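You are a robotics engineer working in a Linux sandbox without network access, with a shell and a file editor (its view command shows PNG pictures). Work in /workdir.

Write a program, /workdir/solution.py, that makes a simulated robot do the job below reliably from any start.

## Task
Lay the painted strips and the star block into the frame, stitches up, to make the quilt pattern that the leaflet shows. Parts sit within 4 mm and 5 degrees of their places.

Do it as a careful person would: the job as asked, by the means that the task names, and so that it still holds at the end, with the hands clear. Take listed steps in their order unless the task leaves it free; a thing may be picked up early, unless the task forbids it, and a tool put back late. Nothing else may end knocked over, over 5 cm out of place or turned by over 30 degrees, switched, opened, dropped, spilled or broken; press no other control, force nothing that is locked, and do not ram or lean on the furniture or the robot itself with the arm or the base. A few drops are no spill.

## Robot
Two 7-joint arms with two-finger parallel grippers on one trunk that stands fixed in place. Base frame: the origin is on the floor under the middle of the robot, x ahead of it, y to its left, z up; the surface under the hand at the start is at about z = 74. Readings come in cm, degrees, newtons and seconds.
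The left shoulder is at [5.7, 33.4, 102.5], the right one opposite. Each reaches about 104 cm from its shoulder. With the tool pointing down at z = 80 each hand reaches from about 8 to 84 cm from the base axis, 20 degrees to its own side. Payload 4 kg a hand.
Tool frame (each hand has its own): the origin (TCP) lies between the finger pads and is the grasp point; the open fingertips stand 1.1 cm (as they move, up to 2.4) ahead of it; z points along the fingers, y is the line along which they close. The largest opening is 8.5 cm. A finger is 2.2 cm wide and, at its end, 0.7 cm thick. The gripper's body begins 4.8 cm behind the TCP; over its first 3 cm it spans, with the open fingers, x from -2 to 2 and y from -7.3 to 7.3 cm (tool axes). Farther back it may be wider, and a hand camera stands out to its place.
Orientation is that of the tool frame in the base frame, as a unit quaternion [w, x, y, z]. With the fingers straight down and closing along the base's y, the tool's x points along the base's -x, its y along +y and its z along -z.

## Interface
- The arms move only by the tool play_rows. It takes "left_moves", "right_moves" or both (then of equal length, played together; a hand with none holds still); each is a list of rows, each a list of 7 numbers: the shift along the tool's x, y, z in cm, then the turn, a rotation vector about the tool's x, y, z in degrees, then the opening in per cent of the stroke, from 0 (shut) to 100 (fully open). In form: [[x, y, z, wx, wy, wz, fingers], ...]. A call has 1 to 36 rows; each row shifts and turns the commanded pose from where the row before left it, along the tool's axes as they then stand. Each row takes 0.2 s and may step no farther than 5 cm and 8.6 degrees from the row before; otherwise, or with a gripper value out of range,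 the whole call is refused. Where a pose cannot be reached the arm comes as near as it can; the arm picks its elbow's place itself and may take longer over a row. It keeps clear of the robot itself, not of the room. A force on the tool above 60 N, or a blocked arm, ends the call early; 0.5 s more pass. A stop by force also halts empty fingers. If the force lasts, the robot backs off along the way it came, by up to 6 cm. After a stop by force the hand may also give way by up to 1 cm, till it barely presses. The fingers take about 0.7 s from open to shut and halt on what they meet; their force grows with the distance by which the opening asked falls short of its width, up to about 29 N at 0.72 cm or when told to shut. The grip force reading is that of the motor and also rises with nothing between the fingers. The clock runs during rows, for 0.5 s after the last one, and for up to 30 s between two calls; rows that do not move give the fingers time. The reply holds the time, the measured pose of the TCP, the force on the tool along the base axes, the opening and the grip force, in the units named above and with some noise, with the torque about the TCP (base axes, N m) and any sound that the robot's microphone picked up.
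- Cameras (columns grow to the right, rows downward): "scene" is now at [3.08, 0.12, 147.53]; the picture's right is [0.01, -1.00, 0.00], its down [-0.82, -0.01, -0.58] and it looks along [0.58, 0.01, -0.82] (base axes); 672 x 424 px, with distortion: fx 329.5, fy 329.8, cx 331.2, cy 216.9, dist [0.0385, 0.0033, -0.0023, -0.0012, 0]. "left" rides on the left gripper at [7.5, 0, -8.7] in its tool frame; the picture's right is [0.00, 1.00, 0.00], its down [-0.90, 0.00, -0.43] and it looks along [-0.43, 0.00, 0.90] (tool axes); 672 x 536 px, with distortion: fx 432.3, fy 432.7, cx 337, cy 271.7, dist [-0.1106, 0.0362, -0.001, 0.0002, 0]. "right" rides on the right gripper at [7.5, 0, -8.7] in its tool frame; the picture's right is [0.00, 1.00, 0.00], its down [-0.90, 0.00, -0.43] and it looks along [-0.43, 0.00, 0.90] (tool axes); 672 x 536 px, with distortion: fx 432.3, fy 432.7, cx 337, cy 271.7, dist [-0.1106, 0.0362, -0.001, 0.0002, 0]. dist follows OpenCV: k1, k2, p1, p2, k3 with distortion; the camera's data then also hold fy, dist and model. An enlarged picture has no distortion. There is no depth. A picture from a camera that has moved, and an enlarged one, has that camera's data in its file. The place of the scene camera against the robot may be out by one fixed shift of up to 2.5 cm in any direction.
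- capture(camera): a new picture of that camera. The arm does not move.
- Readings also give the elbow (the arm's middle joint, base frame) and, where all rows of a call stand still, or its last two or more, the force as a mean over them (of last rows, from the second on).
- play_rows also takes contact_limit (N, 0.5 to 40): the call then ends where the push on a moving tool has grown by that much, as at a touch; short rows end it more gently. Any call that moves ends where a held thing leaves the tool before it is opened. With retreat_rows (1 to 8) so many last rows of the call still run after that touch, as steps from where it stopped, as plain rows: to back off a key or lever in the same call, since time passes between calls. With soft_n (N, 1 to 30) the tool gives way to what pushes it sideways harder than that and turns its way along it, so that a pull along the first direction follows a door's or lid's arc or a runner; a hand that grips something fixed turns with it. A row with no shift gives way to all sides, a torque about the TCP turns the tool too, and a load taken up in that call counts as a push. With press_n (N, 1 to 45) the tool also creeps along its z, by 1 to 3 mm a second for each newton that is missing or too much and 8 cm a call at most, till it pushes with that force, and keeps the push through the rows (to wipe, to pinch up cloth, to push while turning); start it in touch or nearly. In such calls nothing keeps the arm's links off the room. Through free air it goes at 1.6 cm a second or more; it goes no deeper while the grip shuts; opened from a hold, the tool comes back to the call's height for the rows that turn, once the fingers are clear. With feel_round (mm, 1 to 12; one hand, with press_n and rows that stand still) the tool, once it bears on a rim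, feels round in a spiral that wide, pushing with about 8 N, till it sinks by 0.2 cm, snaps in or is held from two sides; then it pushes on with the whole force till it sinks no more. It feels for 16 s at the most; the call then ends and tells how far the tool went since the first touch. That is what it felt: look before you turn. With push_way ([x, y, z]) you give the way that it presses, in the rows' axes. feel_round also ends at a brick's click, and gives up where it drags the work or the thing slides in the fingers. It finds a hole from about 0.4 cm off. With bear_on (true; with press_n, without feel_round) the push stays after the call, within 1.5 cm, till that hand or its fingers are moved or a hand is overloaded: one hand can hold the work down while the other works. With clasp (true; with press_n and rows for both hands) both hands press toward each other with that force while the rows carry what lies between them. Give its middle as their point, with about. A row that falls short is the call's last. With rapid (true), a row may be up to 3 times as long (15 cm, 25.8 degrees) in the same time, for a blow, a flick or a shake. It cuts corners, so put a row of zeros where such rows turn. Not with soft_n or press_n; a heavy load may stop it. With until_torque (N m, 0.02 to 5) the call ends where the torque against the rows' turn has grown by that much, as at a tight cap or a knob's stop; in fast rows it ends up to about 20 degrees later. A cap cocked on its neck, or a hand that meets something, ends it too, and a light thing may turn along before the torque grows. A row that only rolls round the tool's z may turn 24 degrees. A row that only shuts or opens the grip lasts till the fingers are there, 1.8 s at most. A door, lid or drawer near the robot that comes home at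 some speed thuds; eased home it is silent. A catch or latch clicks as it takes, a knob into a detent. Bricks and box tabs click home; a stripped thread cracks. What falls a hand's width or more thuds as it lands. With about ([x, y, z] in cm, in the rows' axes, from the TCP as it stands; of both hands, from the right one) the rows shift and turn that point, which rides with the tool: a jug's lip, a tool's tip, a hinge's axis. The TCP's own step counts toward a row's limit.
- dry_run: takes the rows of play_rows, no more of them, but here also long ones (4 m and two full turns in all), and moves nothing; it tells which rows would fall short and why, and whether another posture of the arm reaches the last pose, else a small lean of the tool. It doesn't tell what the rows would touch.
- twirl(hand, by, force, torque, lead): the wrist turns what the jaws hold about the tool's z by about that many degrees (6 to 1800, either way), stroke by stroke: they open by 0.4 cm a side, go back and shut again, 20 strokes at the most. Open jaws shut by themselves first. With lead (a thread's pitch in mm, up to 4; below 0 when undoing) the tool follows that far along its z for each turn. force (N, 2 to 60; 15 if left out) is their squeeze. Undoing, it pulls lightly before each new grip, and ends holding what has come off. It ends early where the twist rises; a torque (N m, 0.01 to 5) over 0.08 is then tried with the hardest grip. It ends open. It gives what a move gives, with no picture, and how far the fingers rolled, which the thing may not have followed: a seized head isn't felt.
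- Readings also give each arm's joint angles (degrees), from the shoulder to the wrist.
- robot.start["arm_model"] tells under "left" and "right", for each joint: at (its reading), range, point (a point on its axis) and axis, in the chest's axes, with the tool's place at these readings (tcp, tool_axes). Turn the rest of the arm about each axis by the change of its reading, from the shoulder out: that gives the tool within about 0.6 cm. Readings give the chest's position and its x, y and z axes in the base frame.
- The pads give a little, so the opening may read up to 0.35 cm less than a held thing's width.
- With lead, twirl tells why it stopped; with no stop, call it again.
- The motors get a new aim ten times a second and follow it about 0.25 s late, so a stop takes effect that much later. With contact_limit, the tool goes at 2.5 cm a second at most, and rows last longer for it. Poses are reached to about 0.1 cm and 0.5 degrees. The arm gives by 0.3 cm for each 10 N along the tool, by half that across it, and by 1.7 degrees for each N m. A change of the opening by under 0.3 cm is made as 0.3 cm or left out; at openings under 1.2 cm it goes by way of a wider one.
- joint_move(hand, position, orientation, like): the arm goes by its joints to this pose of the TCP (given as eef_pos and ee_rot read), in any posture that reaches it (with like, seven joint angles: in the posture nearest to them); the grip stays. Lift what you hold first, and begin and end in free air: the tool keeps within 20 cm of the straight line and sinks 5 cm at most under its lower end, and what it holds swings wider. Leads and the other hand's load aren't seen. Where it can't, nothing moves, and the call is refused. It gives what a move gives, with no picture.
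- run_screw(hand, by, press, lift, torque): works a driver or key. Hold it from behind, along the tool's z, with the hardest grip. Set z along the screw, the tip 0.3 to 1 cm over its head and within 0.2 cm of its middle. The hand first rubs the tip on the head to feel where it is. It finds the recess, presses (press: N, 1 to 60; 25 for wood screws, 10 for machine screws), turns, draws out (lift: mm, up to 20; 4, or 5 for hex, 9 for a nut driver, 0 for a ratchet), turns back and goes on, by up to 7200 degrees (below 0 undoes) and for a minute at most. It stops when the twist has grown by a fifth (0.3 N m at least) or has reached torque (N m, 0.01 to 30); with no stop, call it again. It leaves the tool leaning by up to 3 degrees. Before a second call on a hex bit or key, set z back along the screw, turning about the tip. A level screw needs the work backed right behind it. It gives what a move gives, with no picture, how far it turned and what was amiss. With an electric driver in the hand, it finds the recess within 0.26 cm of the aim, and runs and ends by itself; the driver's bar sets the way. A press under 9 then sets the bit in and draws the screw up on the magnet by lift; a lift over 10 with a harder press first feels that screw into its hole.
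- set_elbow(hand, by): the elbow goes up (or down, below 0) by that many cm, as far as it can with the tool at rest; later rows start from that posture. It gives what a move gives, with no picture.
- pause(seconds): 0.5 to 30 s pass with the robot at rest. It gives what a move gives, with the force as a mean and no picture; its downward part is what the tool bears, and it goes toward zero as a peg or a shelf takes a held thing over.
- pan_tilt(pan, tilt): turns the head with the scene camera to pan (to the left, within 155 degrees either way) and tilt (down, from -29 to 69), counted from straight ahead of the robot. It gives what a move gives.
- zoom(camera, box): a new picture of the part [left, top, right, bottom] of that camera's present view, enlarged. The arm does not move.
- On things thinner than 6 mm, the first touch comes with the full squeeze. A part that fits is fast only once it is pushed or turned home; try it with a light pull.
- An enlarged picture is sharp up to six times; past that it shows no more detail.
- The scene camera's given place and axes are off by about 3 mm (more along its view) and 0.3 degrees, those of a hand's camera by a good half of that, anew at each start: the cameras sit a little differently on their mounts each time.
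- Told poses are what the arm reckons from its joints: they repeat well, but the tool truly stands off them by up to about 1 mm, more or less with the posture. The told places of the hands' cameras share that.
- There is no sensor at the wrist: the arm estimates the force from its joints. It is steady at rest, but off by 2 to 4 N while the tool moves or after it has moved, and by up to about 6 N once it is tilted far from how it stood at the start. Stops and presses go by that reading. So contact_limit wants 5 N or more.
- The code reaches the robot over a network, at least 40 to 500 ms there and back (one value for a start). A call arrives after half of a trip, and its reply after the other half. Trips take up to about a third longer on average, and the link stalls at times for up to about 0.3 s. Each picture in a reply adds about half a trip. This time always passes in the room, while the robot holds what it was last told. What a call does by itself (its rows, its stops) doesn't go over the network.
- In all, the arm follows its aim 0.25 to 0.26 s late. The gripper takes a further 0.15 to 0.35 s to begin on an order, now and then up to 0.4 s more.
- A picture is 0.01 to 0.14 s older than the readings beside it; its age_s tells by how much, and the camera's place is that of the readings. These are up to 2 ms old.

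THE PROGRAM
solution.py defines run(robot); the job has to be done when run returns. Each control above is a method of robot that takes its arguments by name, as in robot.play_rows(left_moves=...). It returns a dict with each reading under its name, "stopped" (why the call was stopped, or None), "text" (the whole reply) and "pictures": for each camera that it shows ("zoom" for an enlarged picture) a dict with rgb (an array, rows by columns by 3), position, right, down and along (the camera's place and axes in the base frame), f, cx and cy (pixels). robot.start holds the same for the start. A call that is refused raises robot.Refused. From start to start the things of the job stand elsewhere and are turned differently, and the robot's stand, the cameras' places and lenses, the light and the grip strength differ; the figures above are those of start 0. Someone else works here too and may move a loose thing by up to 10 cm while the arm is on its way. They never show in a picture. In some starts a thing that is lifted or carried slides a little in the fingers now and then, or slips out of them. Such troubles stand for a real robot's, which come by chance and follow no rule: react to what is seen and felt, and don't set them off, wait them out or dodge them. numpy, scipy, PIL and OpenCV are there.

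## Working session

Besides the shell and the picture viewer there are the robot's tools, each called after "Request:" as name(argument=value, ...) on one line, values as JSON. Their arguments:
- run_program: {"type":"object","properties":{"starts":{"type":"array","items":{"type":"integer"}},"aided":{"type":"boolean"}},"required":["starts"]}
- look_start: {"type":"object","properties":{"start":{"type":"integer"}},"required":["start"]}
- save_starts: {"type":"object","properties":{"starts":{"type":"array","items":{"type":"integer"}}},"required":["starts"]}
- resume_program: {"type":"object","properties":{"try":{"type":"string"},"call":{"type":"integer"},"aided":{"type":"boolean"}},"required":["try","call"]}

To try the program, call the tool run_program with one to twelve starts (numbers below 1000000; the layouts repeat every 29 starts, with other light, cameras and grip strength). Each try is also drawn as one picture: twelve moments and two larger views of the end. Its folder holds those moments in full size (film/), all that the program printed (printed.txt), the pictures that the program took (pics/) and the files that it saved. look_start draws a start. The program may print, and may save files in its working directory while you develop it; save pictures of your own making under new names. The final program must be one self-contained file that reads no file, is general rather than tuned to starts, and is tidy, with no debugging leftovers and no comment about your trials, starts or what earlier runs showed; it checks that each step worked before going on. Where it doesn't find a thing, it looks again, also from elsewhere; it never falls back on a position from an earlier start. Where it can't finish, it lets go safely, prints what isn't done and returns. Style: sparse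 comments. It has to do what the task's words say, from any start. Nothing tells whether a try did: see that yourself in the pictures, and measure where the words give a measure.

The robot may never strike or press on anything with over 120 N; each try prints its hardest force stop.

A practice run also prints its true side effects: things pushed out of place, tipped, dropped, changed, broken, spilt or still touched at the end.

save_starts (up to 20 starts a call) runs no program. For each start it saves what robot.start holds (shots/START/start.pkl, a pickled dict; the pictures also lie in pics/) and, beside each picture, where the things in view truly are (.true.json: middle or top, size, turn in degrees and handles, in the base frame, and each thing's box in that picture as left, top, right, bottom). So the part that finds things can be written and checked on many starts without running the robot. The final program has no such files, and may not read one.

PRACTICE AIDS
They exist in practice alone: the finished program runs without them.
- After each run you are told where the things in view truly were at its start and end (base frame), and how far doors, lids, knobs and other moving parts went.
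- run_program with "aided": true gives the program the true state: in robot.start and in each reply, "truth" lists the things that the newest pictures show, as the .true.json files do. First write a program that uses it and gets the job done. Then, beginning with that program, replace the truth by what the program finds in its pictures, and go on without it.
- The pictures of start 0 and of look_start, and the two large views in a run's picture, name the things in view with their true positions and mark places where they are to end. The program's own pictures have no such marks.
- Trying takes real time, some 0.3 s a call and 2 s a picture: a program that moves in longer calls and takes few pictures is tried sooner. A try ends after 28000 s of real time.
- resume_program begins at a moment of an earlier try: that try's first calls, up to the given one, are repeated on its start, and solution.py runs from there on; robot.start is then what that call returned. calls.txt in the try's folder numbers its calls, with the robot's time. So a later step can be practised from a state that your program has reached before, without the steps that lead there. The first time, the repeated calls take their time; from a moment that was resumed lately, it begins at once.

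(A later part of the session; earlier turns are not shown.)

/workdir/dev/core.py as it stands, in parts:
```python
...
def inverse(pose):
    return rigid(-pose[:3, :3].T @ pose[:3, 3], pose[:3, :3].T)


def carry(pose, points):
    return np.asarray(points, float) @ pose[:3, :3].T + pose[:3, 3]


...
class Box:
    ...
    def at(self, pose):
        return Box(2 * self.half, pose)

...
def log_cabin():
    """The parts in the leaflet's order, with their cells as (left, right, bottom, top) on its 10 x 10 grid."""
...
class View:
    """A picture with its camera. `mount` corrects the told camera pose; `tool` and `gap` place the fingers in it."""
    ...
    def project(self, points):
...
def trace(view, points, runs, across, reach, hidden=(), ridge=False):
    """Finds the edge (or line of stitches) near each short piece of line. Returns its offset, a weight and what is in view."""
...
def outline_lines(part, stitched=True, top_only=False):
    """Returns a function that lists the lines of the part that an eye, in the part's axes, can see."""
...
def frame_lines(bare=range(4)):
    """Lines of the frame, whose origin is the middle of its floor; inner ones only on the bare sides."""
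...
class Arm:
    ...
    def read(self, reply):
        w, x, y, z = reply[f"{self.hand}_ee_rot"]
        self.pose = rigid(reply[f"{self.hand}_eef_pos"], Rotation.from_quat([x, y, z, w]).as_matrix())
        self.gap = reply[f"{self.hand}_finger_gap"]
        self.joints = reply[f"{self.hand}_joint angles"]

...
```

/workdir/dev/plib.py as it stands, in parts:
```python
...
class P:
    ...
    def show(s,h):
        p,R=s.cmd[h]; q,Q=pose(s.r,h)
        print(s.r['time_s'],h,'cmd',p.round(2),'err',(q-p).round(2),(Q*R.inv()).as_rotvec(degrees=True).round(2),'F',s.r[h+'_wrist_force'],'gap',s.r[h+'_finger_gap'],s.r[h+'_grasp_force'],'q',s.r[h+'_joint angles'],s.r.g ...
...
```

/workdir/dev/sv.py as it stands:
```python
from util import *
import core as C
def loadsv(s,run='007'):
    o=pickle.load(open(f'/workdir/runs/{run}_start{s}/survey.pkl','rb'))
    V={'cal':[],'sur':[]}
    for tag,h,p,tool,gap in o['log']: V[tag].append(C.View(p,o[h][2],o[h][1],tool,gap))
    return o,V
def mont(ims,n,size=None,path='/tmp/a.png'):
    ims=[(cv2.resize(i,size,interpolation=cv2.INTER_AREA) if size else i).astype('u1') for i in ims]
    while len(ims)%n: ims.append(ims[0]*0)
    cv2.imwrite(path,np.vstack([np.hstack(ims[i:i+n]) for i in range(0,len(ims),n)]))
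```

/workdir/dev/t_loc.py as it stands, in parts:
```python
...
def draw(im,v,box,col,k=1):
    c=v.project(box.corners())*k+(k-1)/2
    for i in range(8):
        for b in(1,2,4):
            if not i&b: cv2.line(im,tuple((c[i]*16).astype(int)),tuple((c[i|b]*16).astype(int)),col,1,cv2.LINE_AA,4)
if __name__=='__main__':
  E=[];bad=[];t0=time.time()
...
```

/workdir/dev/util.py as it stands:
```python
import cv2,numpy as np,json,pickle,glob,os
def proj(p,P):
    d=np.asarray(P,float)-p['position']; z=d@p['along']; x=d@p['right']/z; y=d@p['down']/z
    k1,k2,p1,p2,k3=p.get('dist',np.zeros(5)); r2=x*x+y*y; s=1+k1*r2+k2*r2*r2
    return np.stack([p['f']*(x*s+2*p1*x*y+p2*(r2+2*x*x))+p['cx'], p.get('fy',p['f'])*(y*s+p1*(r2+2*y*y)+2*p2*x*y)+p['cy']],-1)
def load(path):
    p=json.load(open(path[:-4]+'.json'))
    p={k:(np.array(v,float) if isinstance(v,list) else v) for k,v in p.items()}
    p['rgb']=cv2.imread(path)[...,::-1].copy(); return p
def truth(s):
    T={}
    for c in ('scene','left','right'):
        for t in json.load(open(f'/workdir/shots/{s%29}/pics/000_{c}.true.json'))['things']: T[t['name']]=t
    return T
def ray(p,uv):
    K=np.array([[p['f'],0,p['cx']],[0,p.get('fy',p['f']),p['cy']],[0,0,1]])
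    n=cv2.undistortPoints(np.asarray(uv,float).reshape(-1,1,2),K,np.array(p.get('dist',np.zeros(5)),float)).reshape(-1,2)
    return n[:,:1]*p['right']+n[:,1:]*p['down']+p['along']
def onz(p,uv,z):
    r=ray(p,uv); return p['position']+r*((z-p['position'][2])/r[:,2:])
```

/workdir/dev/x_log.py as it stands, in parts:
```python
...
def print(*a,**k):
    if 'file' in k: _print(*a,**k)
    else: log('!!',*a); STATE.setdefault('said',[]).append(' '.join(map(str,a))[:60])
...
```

```bash
cd /workdir; cat > dev/show.py <<'E'
# usage: show.py RUN_DIR n [n ...]  : overlays of the snaps whose view is n
from sv import *
from t_loc import draw
import sys
def getview(d,VIEWS,n):
    h,cast,mount,tool,gap=VIEWS[n]; f=[x for k in (n,n+1,n-1) for x in glob.glob(f'{d}/pics/{k:03d}_{h}.png')][0]
    v=C.View(load(f),cast,mount,tool,gap); v.n=n; return v
def getrun(r):
    d='/workdir/runs/'+r.replace('_','_start'); return (d,*pickle.load(open(d+'/dbg.pkl','rb')))
if __name__=='__main__':
    d,VIEWS,SNAPS,fix=getrun(sys.argv[1]); P={p.name:p for p in C.log_cabin()}; ims=[]
    for n in sys.argv[2:]:
        raw=n.endswith('r'); n=int(n.rstrip('r')); n=min(VIEWS,key=lambda k:abs(k-n))
        v=getview(d,VIEWS,n); im=np.ascontiguousarray((255*(v.rgb[...,::-1]/255)**.8).astype('u1')); ss=[s for s in SNAPS if n in s['views']]
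        if not raw:
            cs,_=cv2.findContours((v.free<.5).astype('u1'),cv2.RETR_LIST,cv2.CHAIN_APPROX_SIMPLE); cv2.drawContours(im,cs,-1,(255,255,0),1)
            for s in ss[-1:]:
                for k,pose in s['parts'].items():
                    if pose is None or np.linalg.norm(pose[:3,3]-v.eye)>30: continue
                    if k in s['laid']:
                        c=v.project(C.carry(pose,np.array([[1,1,1],[1,-1,1],[-1,-1,1],[-1,1,1]])*P[k].half)); cv2.polylines(im,[(c*16).astype(np.int32)],True,(0,255,0),1,cv2.LINE_AA,4)
                    else: draw(im,v,P[k].at(pose),(255,0,255))
        cv2.putText(im,str(n),(5,20),0,.7,(0,255,255),2); ims.append(im)
    mont(ims,min(3,len(ims)),None if len(ims)<=3 else (560,447))
E
d=$(ls -d runs/* | tail -1); echo $d; head -c 7000 $d/log.txt | cut -c1-190
```

```text
runs/008_start0
  16    42    STOP stopped in row 14 (left hand): the force on the tool changed by as much as was asked; the commanded pose now l [2.0, 1.2, 0.9] [-0.3, -1.3, -0.6]
  17    44 frame left [58.09 -0.39 75.8   0.   -0.    0.01] [-0.17  0.12  0.04 -0.03 -0.02 -0.  ]
  43    91    STOP stopped in row 15 (right hand): the force on the tool changed by as much as was asked; the commanded pose now  [1.0, 0.4, 0.7] [-1.1, -0.2, 1.2]
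  44    92 frame right [58.2  -0.44 75.85  0.   -0.   -0.04] [-0.02  0.03  0.01 -0.02 -0.01 -0.  ]
  56   108 standing [([97.0, -3.0, 91.0], [6.0, 21.0, 22.0]), ([58.0, 57.0, 75.0], [9.0, 10.0, 6.0])] missing []
  56   108 advance long blue strip
  61   130   inspected [40.18 32.65 74.67  0.    0.   87.1 ] (np.float64(0.97), True)
  61   130 pick long blue strip left G[  0.     0.     2.34 180.     0.     0.  ]
  67   145   closed gap 1.75 err [ 0.03 -0.01  0.01 -0.26 -0.4   0.14] fit 0.89 [-0.04 -0.01 -0.    0.    0.   -0.04] like 0.82
  68   147   aim slot [ 0.   -0.04] push [-0.2  0. ] rise 0.03 entry 0.5 frame 58.2  -0.44 7 -0.04
  71   155   hold [   0.21    0.07    2.47 -179.94   -0.58   -0.04] fit 0.9 0.84 gap 1.75 F [-0.1, 0.2, 0.3]
  71   155   aim slot [ 0.   -0.04] push [-0.2  0. ] rise 0.03 entry 0.5 frame 58.05 -0.44 7 -0.09
  74   157   hold [   0.23    0.07    2.51 -179.94   -1.18   -0.01] fit 0.91 0.84 gap 1.75 F [1.0, 0.5, -0.8]
  75   159   release [-0.04  0.14 -0.01] F [1.2, -0.9, -0.3]
  82   167   misfit long blue strip (0.05, 0.03, 0.02) [ 0.    0.05 -0.02] fit 0.91
  82   167 advance short blue strip
  87   183   inspected [ 60.36 -36.31  75.57   0.     0.    97.42] (np.float64(0.85), True)
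  87   183 pick short blue strip right G[  0.     0.     2.34 180.     0.     0.  ]
  92   192   closed gap 1.75 err [0.03 0.03 0.01 0.39 0.05 0.04] fit 0.87 [ 0.01 -0.02 -0.    0.   -0.05 -0.  ] like 0.88
  93   194   aim slot [ 0.02 -0.04] push [-0.   0.2] rise 0.03 entry 1.3 frame 58.   -0.32 7 0.0
  96   199   hold [  -0.05    0.03    2.39 -179.98   -0.31   -0.23] fit 0.93 0.83 gap 1.75 F [-2.2, -1.0, 0.7]
  96   199   aim slot [ 0.02 -0.04] push [0.  0.2] rise 0.03 entry 1.3 frame 58.14 -0.33 7 -0.01
 101   205   hold [  -0.06    0.03    2.47 -179.97   -0.15   -0.26] fit 0.87 0.73 gap 1.75 F [-2.3, -1.8, 5.1]
 102   206   release [ 0.03 -0.    0.06] F [-3.3, -3.1, 7.5]
 109   215   misfit short blue strip (0.06, 0.01, 0.01) [ 0.04  0.04 -0.  ] fit 0.93
 109   215 advance long yellow strip
 114   226   inspected [67.51 33.93 75.57  0.    0.   63.07] (np.float64(0.95), True)
 114   226 pick long yellow strip left G[  0.     0.     2.34 180.     0.     0.  ]
 119   235   closed gap 1.75 err [ 0.04  0.04 -0.08 -0.14 -0.21  0.38] fit 0.89 [-0.08  0.   -0.    0.    0.01 -0.11] like 0.8
 120   237   aim slot [-0.02  0.04] push [ 0.2 -0. ] rise 0.03 entry 1.3 frame 58.11 -0.37 7 -0.1
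 123   244   hold [  -0.05    0.04    2.5  -179.99    0.57    0.02] fit 0.91 0.84 gap 1.75 F [1.3, 1.6, 2.3]
 123   244   aim slot [-0.02  0.04] push [0.2 0. ] rise 0.03 entry 1.3 frame 58.25 -0.37 7 0.1
 127   248   hold [  -0.05    0.05    2.58 -179.99    0.15    0.04] fit 0.93 0.84 gap 1.75 F [-1.0, 0.5, 6.3]
 130   251   hold [ -0.05   0.04   2.58 179.99   0.16   0.04] fit 0.91 0.85 gap 1.75 F [0.0, -0.9, 1.5]
 130   251   aim slot [-0.02  0.04] push [0.2 0. ] rise 0.03 entry 1.3 frame 58.42 -0.39 7 0.44
 134   256   hold [ -0.05   0.05   2.59 179.98  -0.03   0.04] fit 0.93 0.84 gap 1.75 F [-1.3, 1.2, 8.0]
 137   258   hold [ -0.05   0.05   2.58 179.96   0.08   0.04] fit 0.91 0.85 gap 1.75 F [-0.7, 1.4, -0.9]
 137   258   aim slot [-0.02  0.04] push [0.2 0. ] rise 0.03 entry 1.3 frame 58.56 -0.35 7 0.62
 140   262   hold [ -0.05   0.05   2.6  179.94  -0.13   0.01] fit 0.93 0.84 gap 1.75 F [0.3, 2.2, 5.1]
 143   264   hold [ -0.05   0.05   2.58 179.93   0.03   0.01] fit 0.93 0.84 gap 1.75 F [1.0, 0.5, 1.0]
 143   264   aim slot [-0.02  0.04] push [0.2 0. ] rise 0.03 entry 1.3 frame 58.74 -0.36 7 0.9
 149   271   hold [ -0.05   0.05   2.59 179.92  -0.29  -0.02] fit 0.93 0.84 gap 1.75 F [-0.9, 0.9, 5.4]
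 152   274   hold [ -0.05   0.05   2.58 179.9   -0.25   0.  ] fit 0.93 0.84 gap 1.75 F [0.8, 0.9, 1.7]
 152   274   aim slot [-0.02  0.04] push [0.2 0. ] rise 0.03 entry 1.3 frame 58.81 -0.35 7 0.98
 156   278   hold [ -0.05   0.05   2.59 179.89  -0.39   0.01] fit 0.93 0.84 gap 1.75 F [-0.2, 0.3, 2.5]
 157   280 !! the long yellow strip does not go in
 157   280 recover
 159   282 set_down left
 160   282   hold [ -0.05   0.05   2.57 179.87  -0.23   0.01] fit 0.93 0.85 gap 1.75 F [1.9, 1.0, -0.4]
 162   288   release [ 1.22 28.68 -1.67] F [-0.3, 0.4, 1.1]
 165   292 advance long yellow strip
 169   300   inspected [ 38.28  -0.49  74.67  -0.    -0.   -90.02] (np.float64(0.86), True)
 169   300 pick long yellow strip right G[  1.1    0.     2.34 180.     0.     0.  ]
 175   314   closed gap 1.75 err [ 0.05 -0.06  0.02  0.01  0.01  0.07] fit 0.9 [-0.11  0.11 -0.   -0.01  0.01 -0.06] like 0.84
 176   316   aim slot [-0.02  0.04] push [0.2 0. ] rise 0.03 entry 1.3 frame 58.81 -0.35 7 0.98
 177   321    STOP stopped in row 24 (right hand): the held thing left the tool; the commanded pose is now the measured one [-2.0, 0.7, 1.8] [-0.8, -1.3, -0.2]
 177   321 !! the right arm stopped in row 24 (right hand): the held thing left the tool; the commanded pose is now the measured one
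 177   321 recover
 178   322 advance long yellow strip
 178   322 hunt long yellow strip
 186   334   inspected [60.28 -1.1  76.47  0.    0.   55.33] (np.float64(0.95), True)
 186   334 pick long yellow strip right G[  0.     0.     2.34 180.     0.     0.  ]
 191   345   closed gap 1.75 err [ 0.01 -0.02  0.02 -0.05  0.11 -0.09] fit 0.91 [-0.07 -0.03 -0.   -0.    0.01  0.01] like 0.8
 192   346   aim slot [-0.02  0.04] push [0.2 0. ] rise 0.03 entry 1.3 frame 58.81 -0.35 7 0.98
 195   350   hold [ -0.04   0.01   2.4  179.99  -0.27  -0.12] fit 0.93 0.86 gap 1.75 F [-1.7, 0.1, -1.1]
 195   350   aim slot [-0.02  0.04] push [0.2 0. ] rise 0.03 entry 1.3 frame 58.88 -0.41 7 0.01
 201   356   hold [ -0.03   0.01   2.43 179.97  -0.48  -0.15] fit 0.93 0.86 gap 1.75 F [-2.5, -1.0, 5.0]
 204   359   hold [ -0.04   0.01   2.42 179.95  -0.44  -0.16] fit 0.93 0.86 gap 1.75 F [-0.6, -0.6, -1.0]
 204   359   aim slot [-0.02  0.04] push [0.2 0. ] rise 0.03 entry 1.3 frame 59.12 -0.39 7 0.01
 210   366   hold [ -0.03   0.01   2.43 179.94  -0.61  -0.15] fit 0.93 0.85 gap 1.75 F [-2.5, -1.6, 4.6]
 213   368   hold [ -0.04   0.01   2.43 179.92  -0.57  -0.16] fit 0.93 0.85 gap 1.75 F [-1.1, -1.3, -1.1]
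 213   368   aim slot [-0.02  0.04] push [ 0.2 -0. ] rise 0.03 entry 1.3 frame 59.11 -0.36 7 -0.02
 217   374    STOP stopped in row 8 (right hand): the force on the tool changed by as much as was asked; the commanded pose now l [0.6, 0.3, 1.5] [-1.9, -0.2, 0.6]
 218   374   hold [ -0.03   0.01   2.43 179.9    0.94  -0.27] fit 0.93 0.86 gap 1.75 F [-1.9, -0.2, 0.6]
 221   376   hold [ -0.03   0.01   2.42 179.88   1.17
```

```bash
cd /workdir/dev; python3 show.py 008_0 109 123 127 127r 156r 201r
```

```text
Traceback (most recent call last):
  File "/workdir/dev/show.py", line 14, in <module>
    v=getview(d,VIEWS,n); im=np.ascontiguousarray((255*(v.rgb[...,::-1]/255)**.8).astype('u1')); ss=[s for s in SNAPS if n in s['views']]
  File "/workdir/dev/show.py", line 6, in getview
    h,cast,mount,tool,gap=VIEWS[n]; f=[x for k in (n,n+1,n-1) for x in glob.glob(f'{d}/pics/{k:03d}_{h}.png')][0]
                                      ~~~~~~~~~~~~~~~~~~~~~~~~~~~~~~~~~~~~~~~~~~~~~~~~~~~~~~~~~~~~~~~~~~~~~~~~^^^
IndexError: list index out of range
```

View /tmp/a.png

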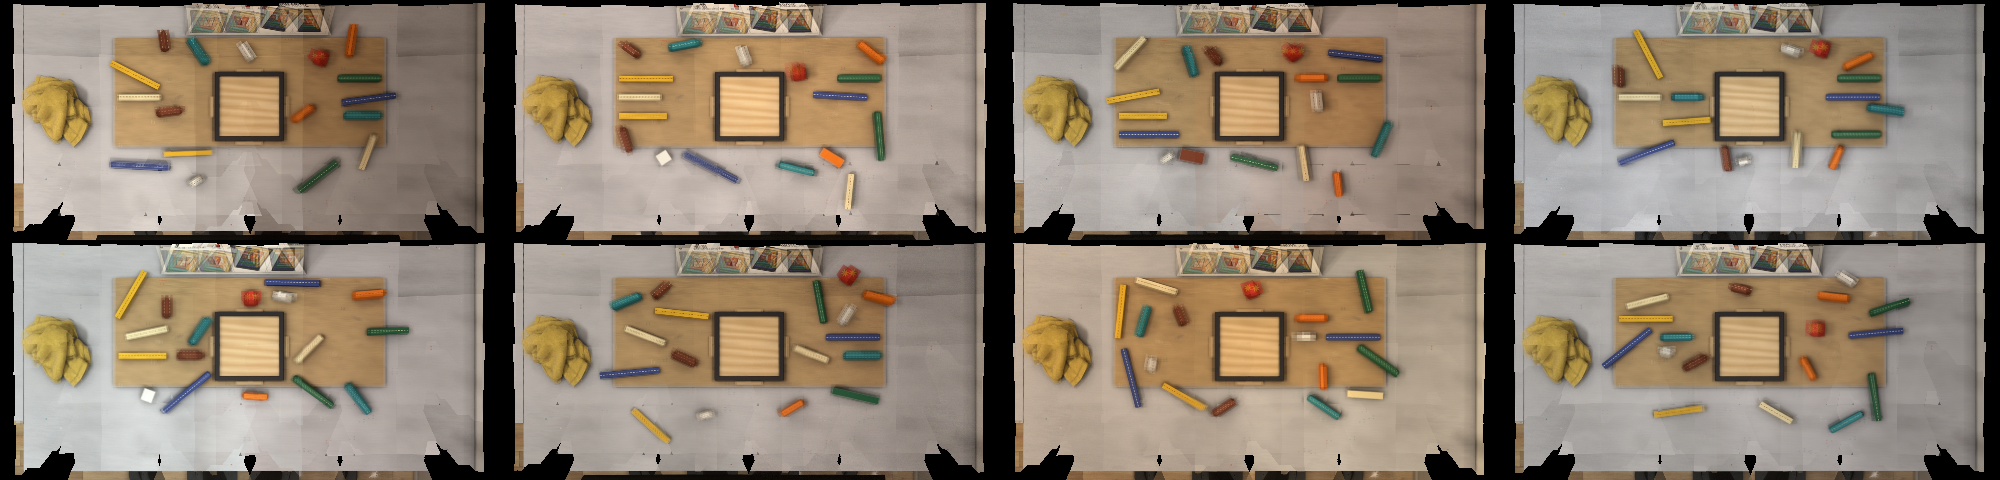

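```bash
cd /workdir; ls runs/008_start0/pics/*.png | xargs -n1 basename | tr '\n' ' '; du -sh runs/008_start0; df -h /workdir | tail -1; python3 -c "
import pickle;V,S,f=pickle.load(open('runs/008_start0/dbg.pkl','rb'));print(list(V))"
```

```text
000_left.png 000_right.png 000_scene.png 005_scene.png 007_left.png 010_left.png 013_left.png 015_left.png 018_left.png 026_left.png 028_left.png 030_left.png 033_left.png 035_left.png 037_left.png 041_right.png 044_right.png 047_right.png 049_right.png 052_right.png 060_right.png 062_right.png 064_right.png 067_right.png 069_right.png 071_right.png 075_left.png 078_left.png 082_left.png 091_left.png 094_left.png 101_left.png 103_left.png 107_right.png 109_right.png 112_right.png 120_right.png 125_right.png 132_right.png 134_right.png 138_left.png 140_left.png 142_left.png 150_left.png 155_left.png 158_left.png 162_left.png 165_left.png 169_left.png 172_left.png 178_left.png 181_left.png 186_left.png 190_left.png 198_left.png 200_left.png 204_right.png 212_right.png 215_right.png 217_right.png 219_right.png 221_right.png 229_right.png 235_right.png 238_right.png 245_right.png 248_right.png 253_right.png 256_right.png 263_right.png 266_right.png 269_right.png 273_right.png 281_right.png 284_right.png 286_right.png 295_right.png 298_right.png 301_right.png 307_right.png 310_right.png 317_right.png 320_right.png 323_right.png 326_right.png 331_right.png 335_right.png 343_right.png 345_right.png 347_right.png 355_right.png 359_right.png 362_right.png 366_right.png 369_right.png 372_right.png 375_right.png 379_right.png 385_right.png 387_right.png 389_right.png 391_right.png 393_right.png 395_right.png 397_right.png 400_right.png 48M	runs/008_start0
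/dev/vda        252G  1.9G   80G   3% /
[5, 7, 9, 11, 13, 19, 21, 23, 25, 27, 29, 32, 34, 36, 38, 40, 46, 48, 50, 52, 54, 56, 59, 61, 64, 71, 74, 80, 82, 85, 87, 89, 96, 101, 107, 109, 112, 114, 116, 123, 127, 130, 134, 137, 140, 143, 149, 152, 156, 160, 167, 169, 172, 180, 182, 184, 186, 188, 195, 201, 204, 210, 213, 218, 221, 227, 230, 233, 237, 244, 247, 249, 257, 260, 263, 269, 272, 278, 281, 284, 287, 292, 296, 303, 305, 307, 314, 318, 321, 325, 328, 331, 334, 337, 343, 345, 347, 349, 351, 353, 355, 357]
```

```bash
cd /workdir/dev; python3 - <<'E'
s=open('show.py').read()
s=s.replace("f=[x for k in (n,n+1,n-1) for x in glob.glob(f'{d}/pics/{k:03d}_{h}.png')][0]","f=sorted([x for x in glob.glob(f'{d}/pics/*t.png') if '/000_' not in x],key=lambda x:int(x.split('/')[-1].split('_')[0]))[list(VIEWS).index(n)]")
open('show.py','w').write(s)
E
python3 show.py 008_0 109 123 127 127r 156r 201r
```

```text
(no output)
```

View /tmp/a.png

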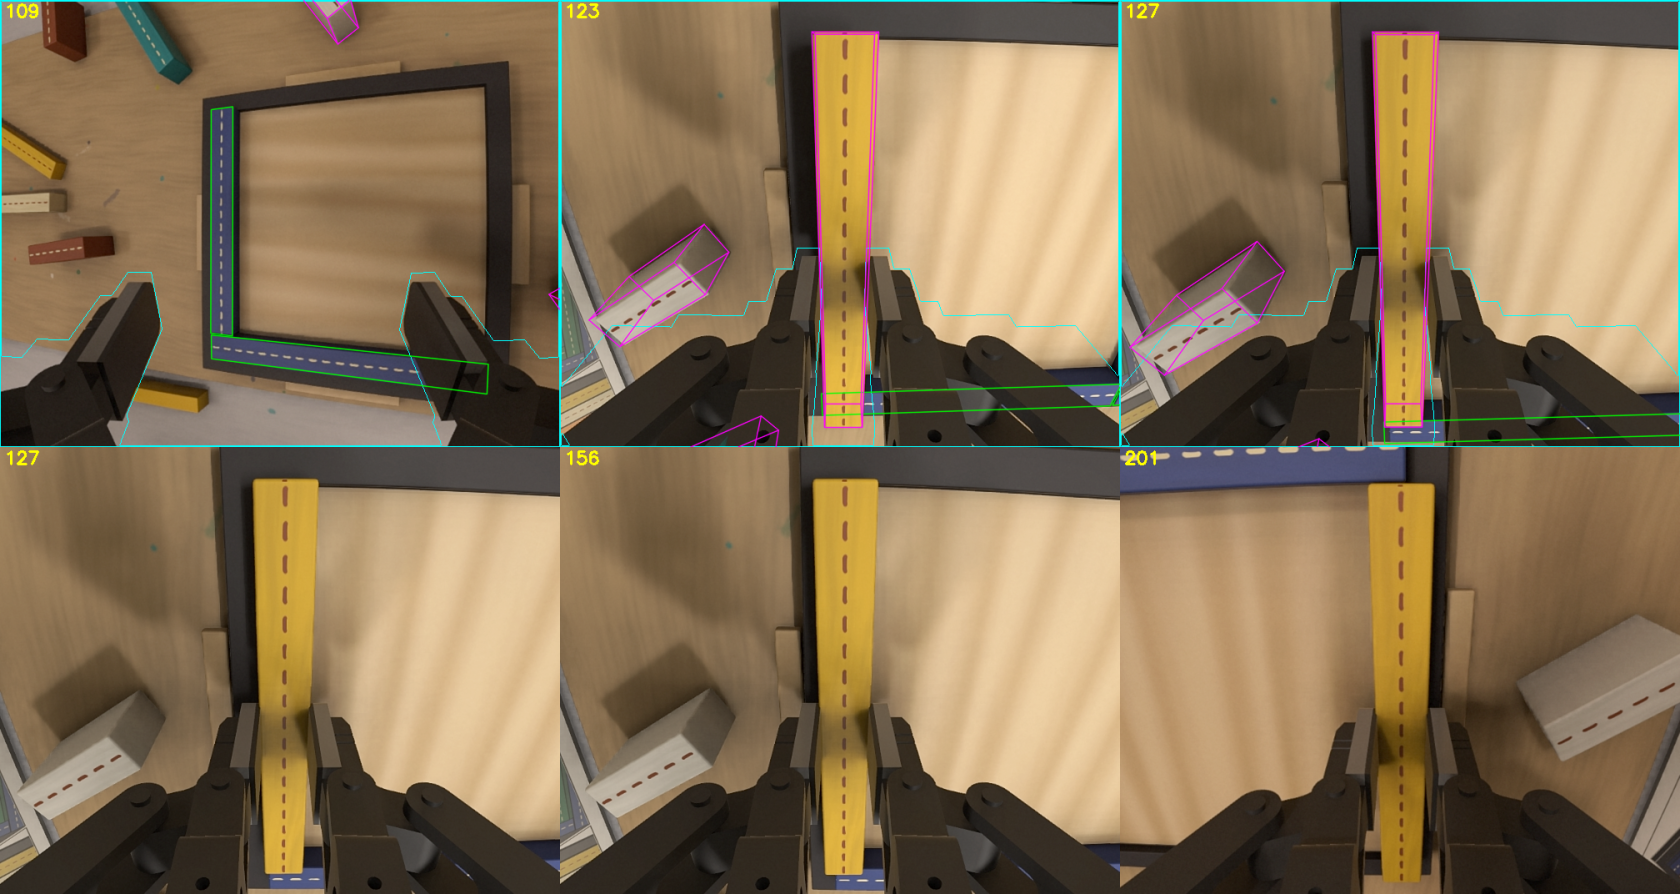

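```bash
cd /workdir/dev; cat > t_tr.py <<'E'
from show import *
d,VIEWS,SNAPS,fix=getrun(sys.argv[1]); P={p.name:p for p in C.log_cabin()}; ims=[]
for n in map(int,sys.argv[2:]):
    v=getview(d,VIEWS,n); s=[s for s in SNAPS if n in s['views']][-1]; K=1.4
    im=cv2.resize(np.ascontiguousarray((255*(v.rgb[...,::-1]/255)**.6).astype('u1')),None,fx=K,fy=K,interpolation=cv2.INTER_CUBIC)
    boxes={k:P[k].at(p) for k,p in s['parts'].items() if p is not None}
    sets=[(None,C.frame_lines(),s['frame'])]+[(k,C.outline_lines(P[k],top_only=k in s['laid']),s['parts'][k]) for k in s['laid']+s['held']]
    for k,lines,pose in sets:
        R=pose[:3,:3]
        for pts,runs,ac,ridge in lines(C.carry(C.inverse(pose),v.eye)):
            W=C.carry(pose,pts); off,w,seen=C.trace(v,W,runs@R.T,ac@R.T,.18,[b for j,b in boxes.items() if j!=k],ridge)
            for a,b,ww,se in zip(v.project(W),v.project(W+ac@R.T*off[:,None]),w,seen):
                if se: cv2.circle(im,tuple(((a+.5)*K*16-8).astype(int)),20,(255,255,0),-1,cv2.LINE_AA,4)
                if ww>0: cv2.circle(im,tuple(((b+.5)*K*16-8).astype(int)),20,(0,0,255),-1,cv2.LINE_AA,4)
    ims.append(im)
mont(ims,2)
E
python3 t_tr.py 008_0 123 195
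```

```text
(no output)
```

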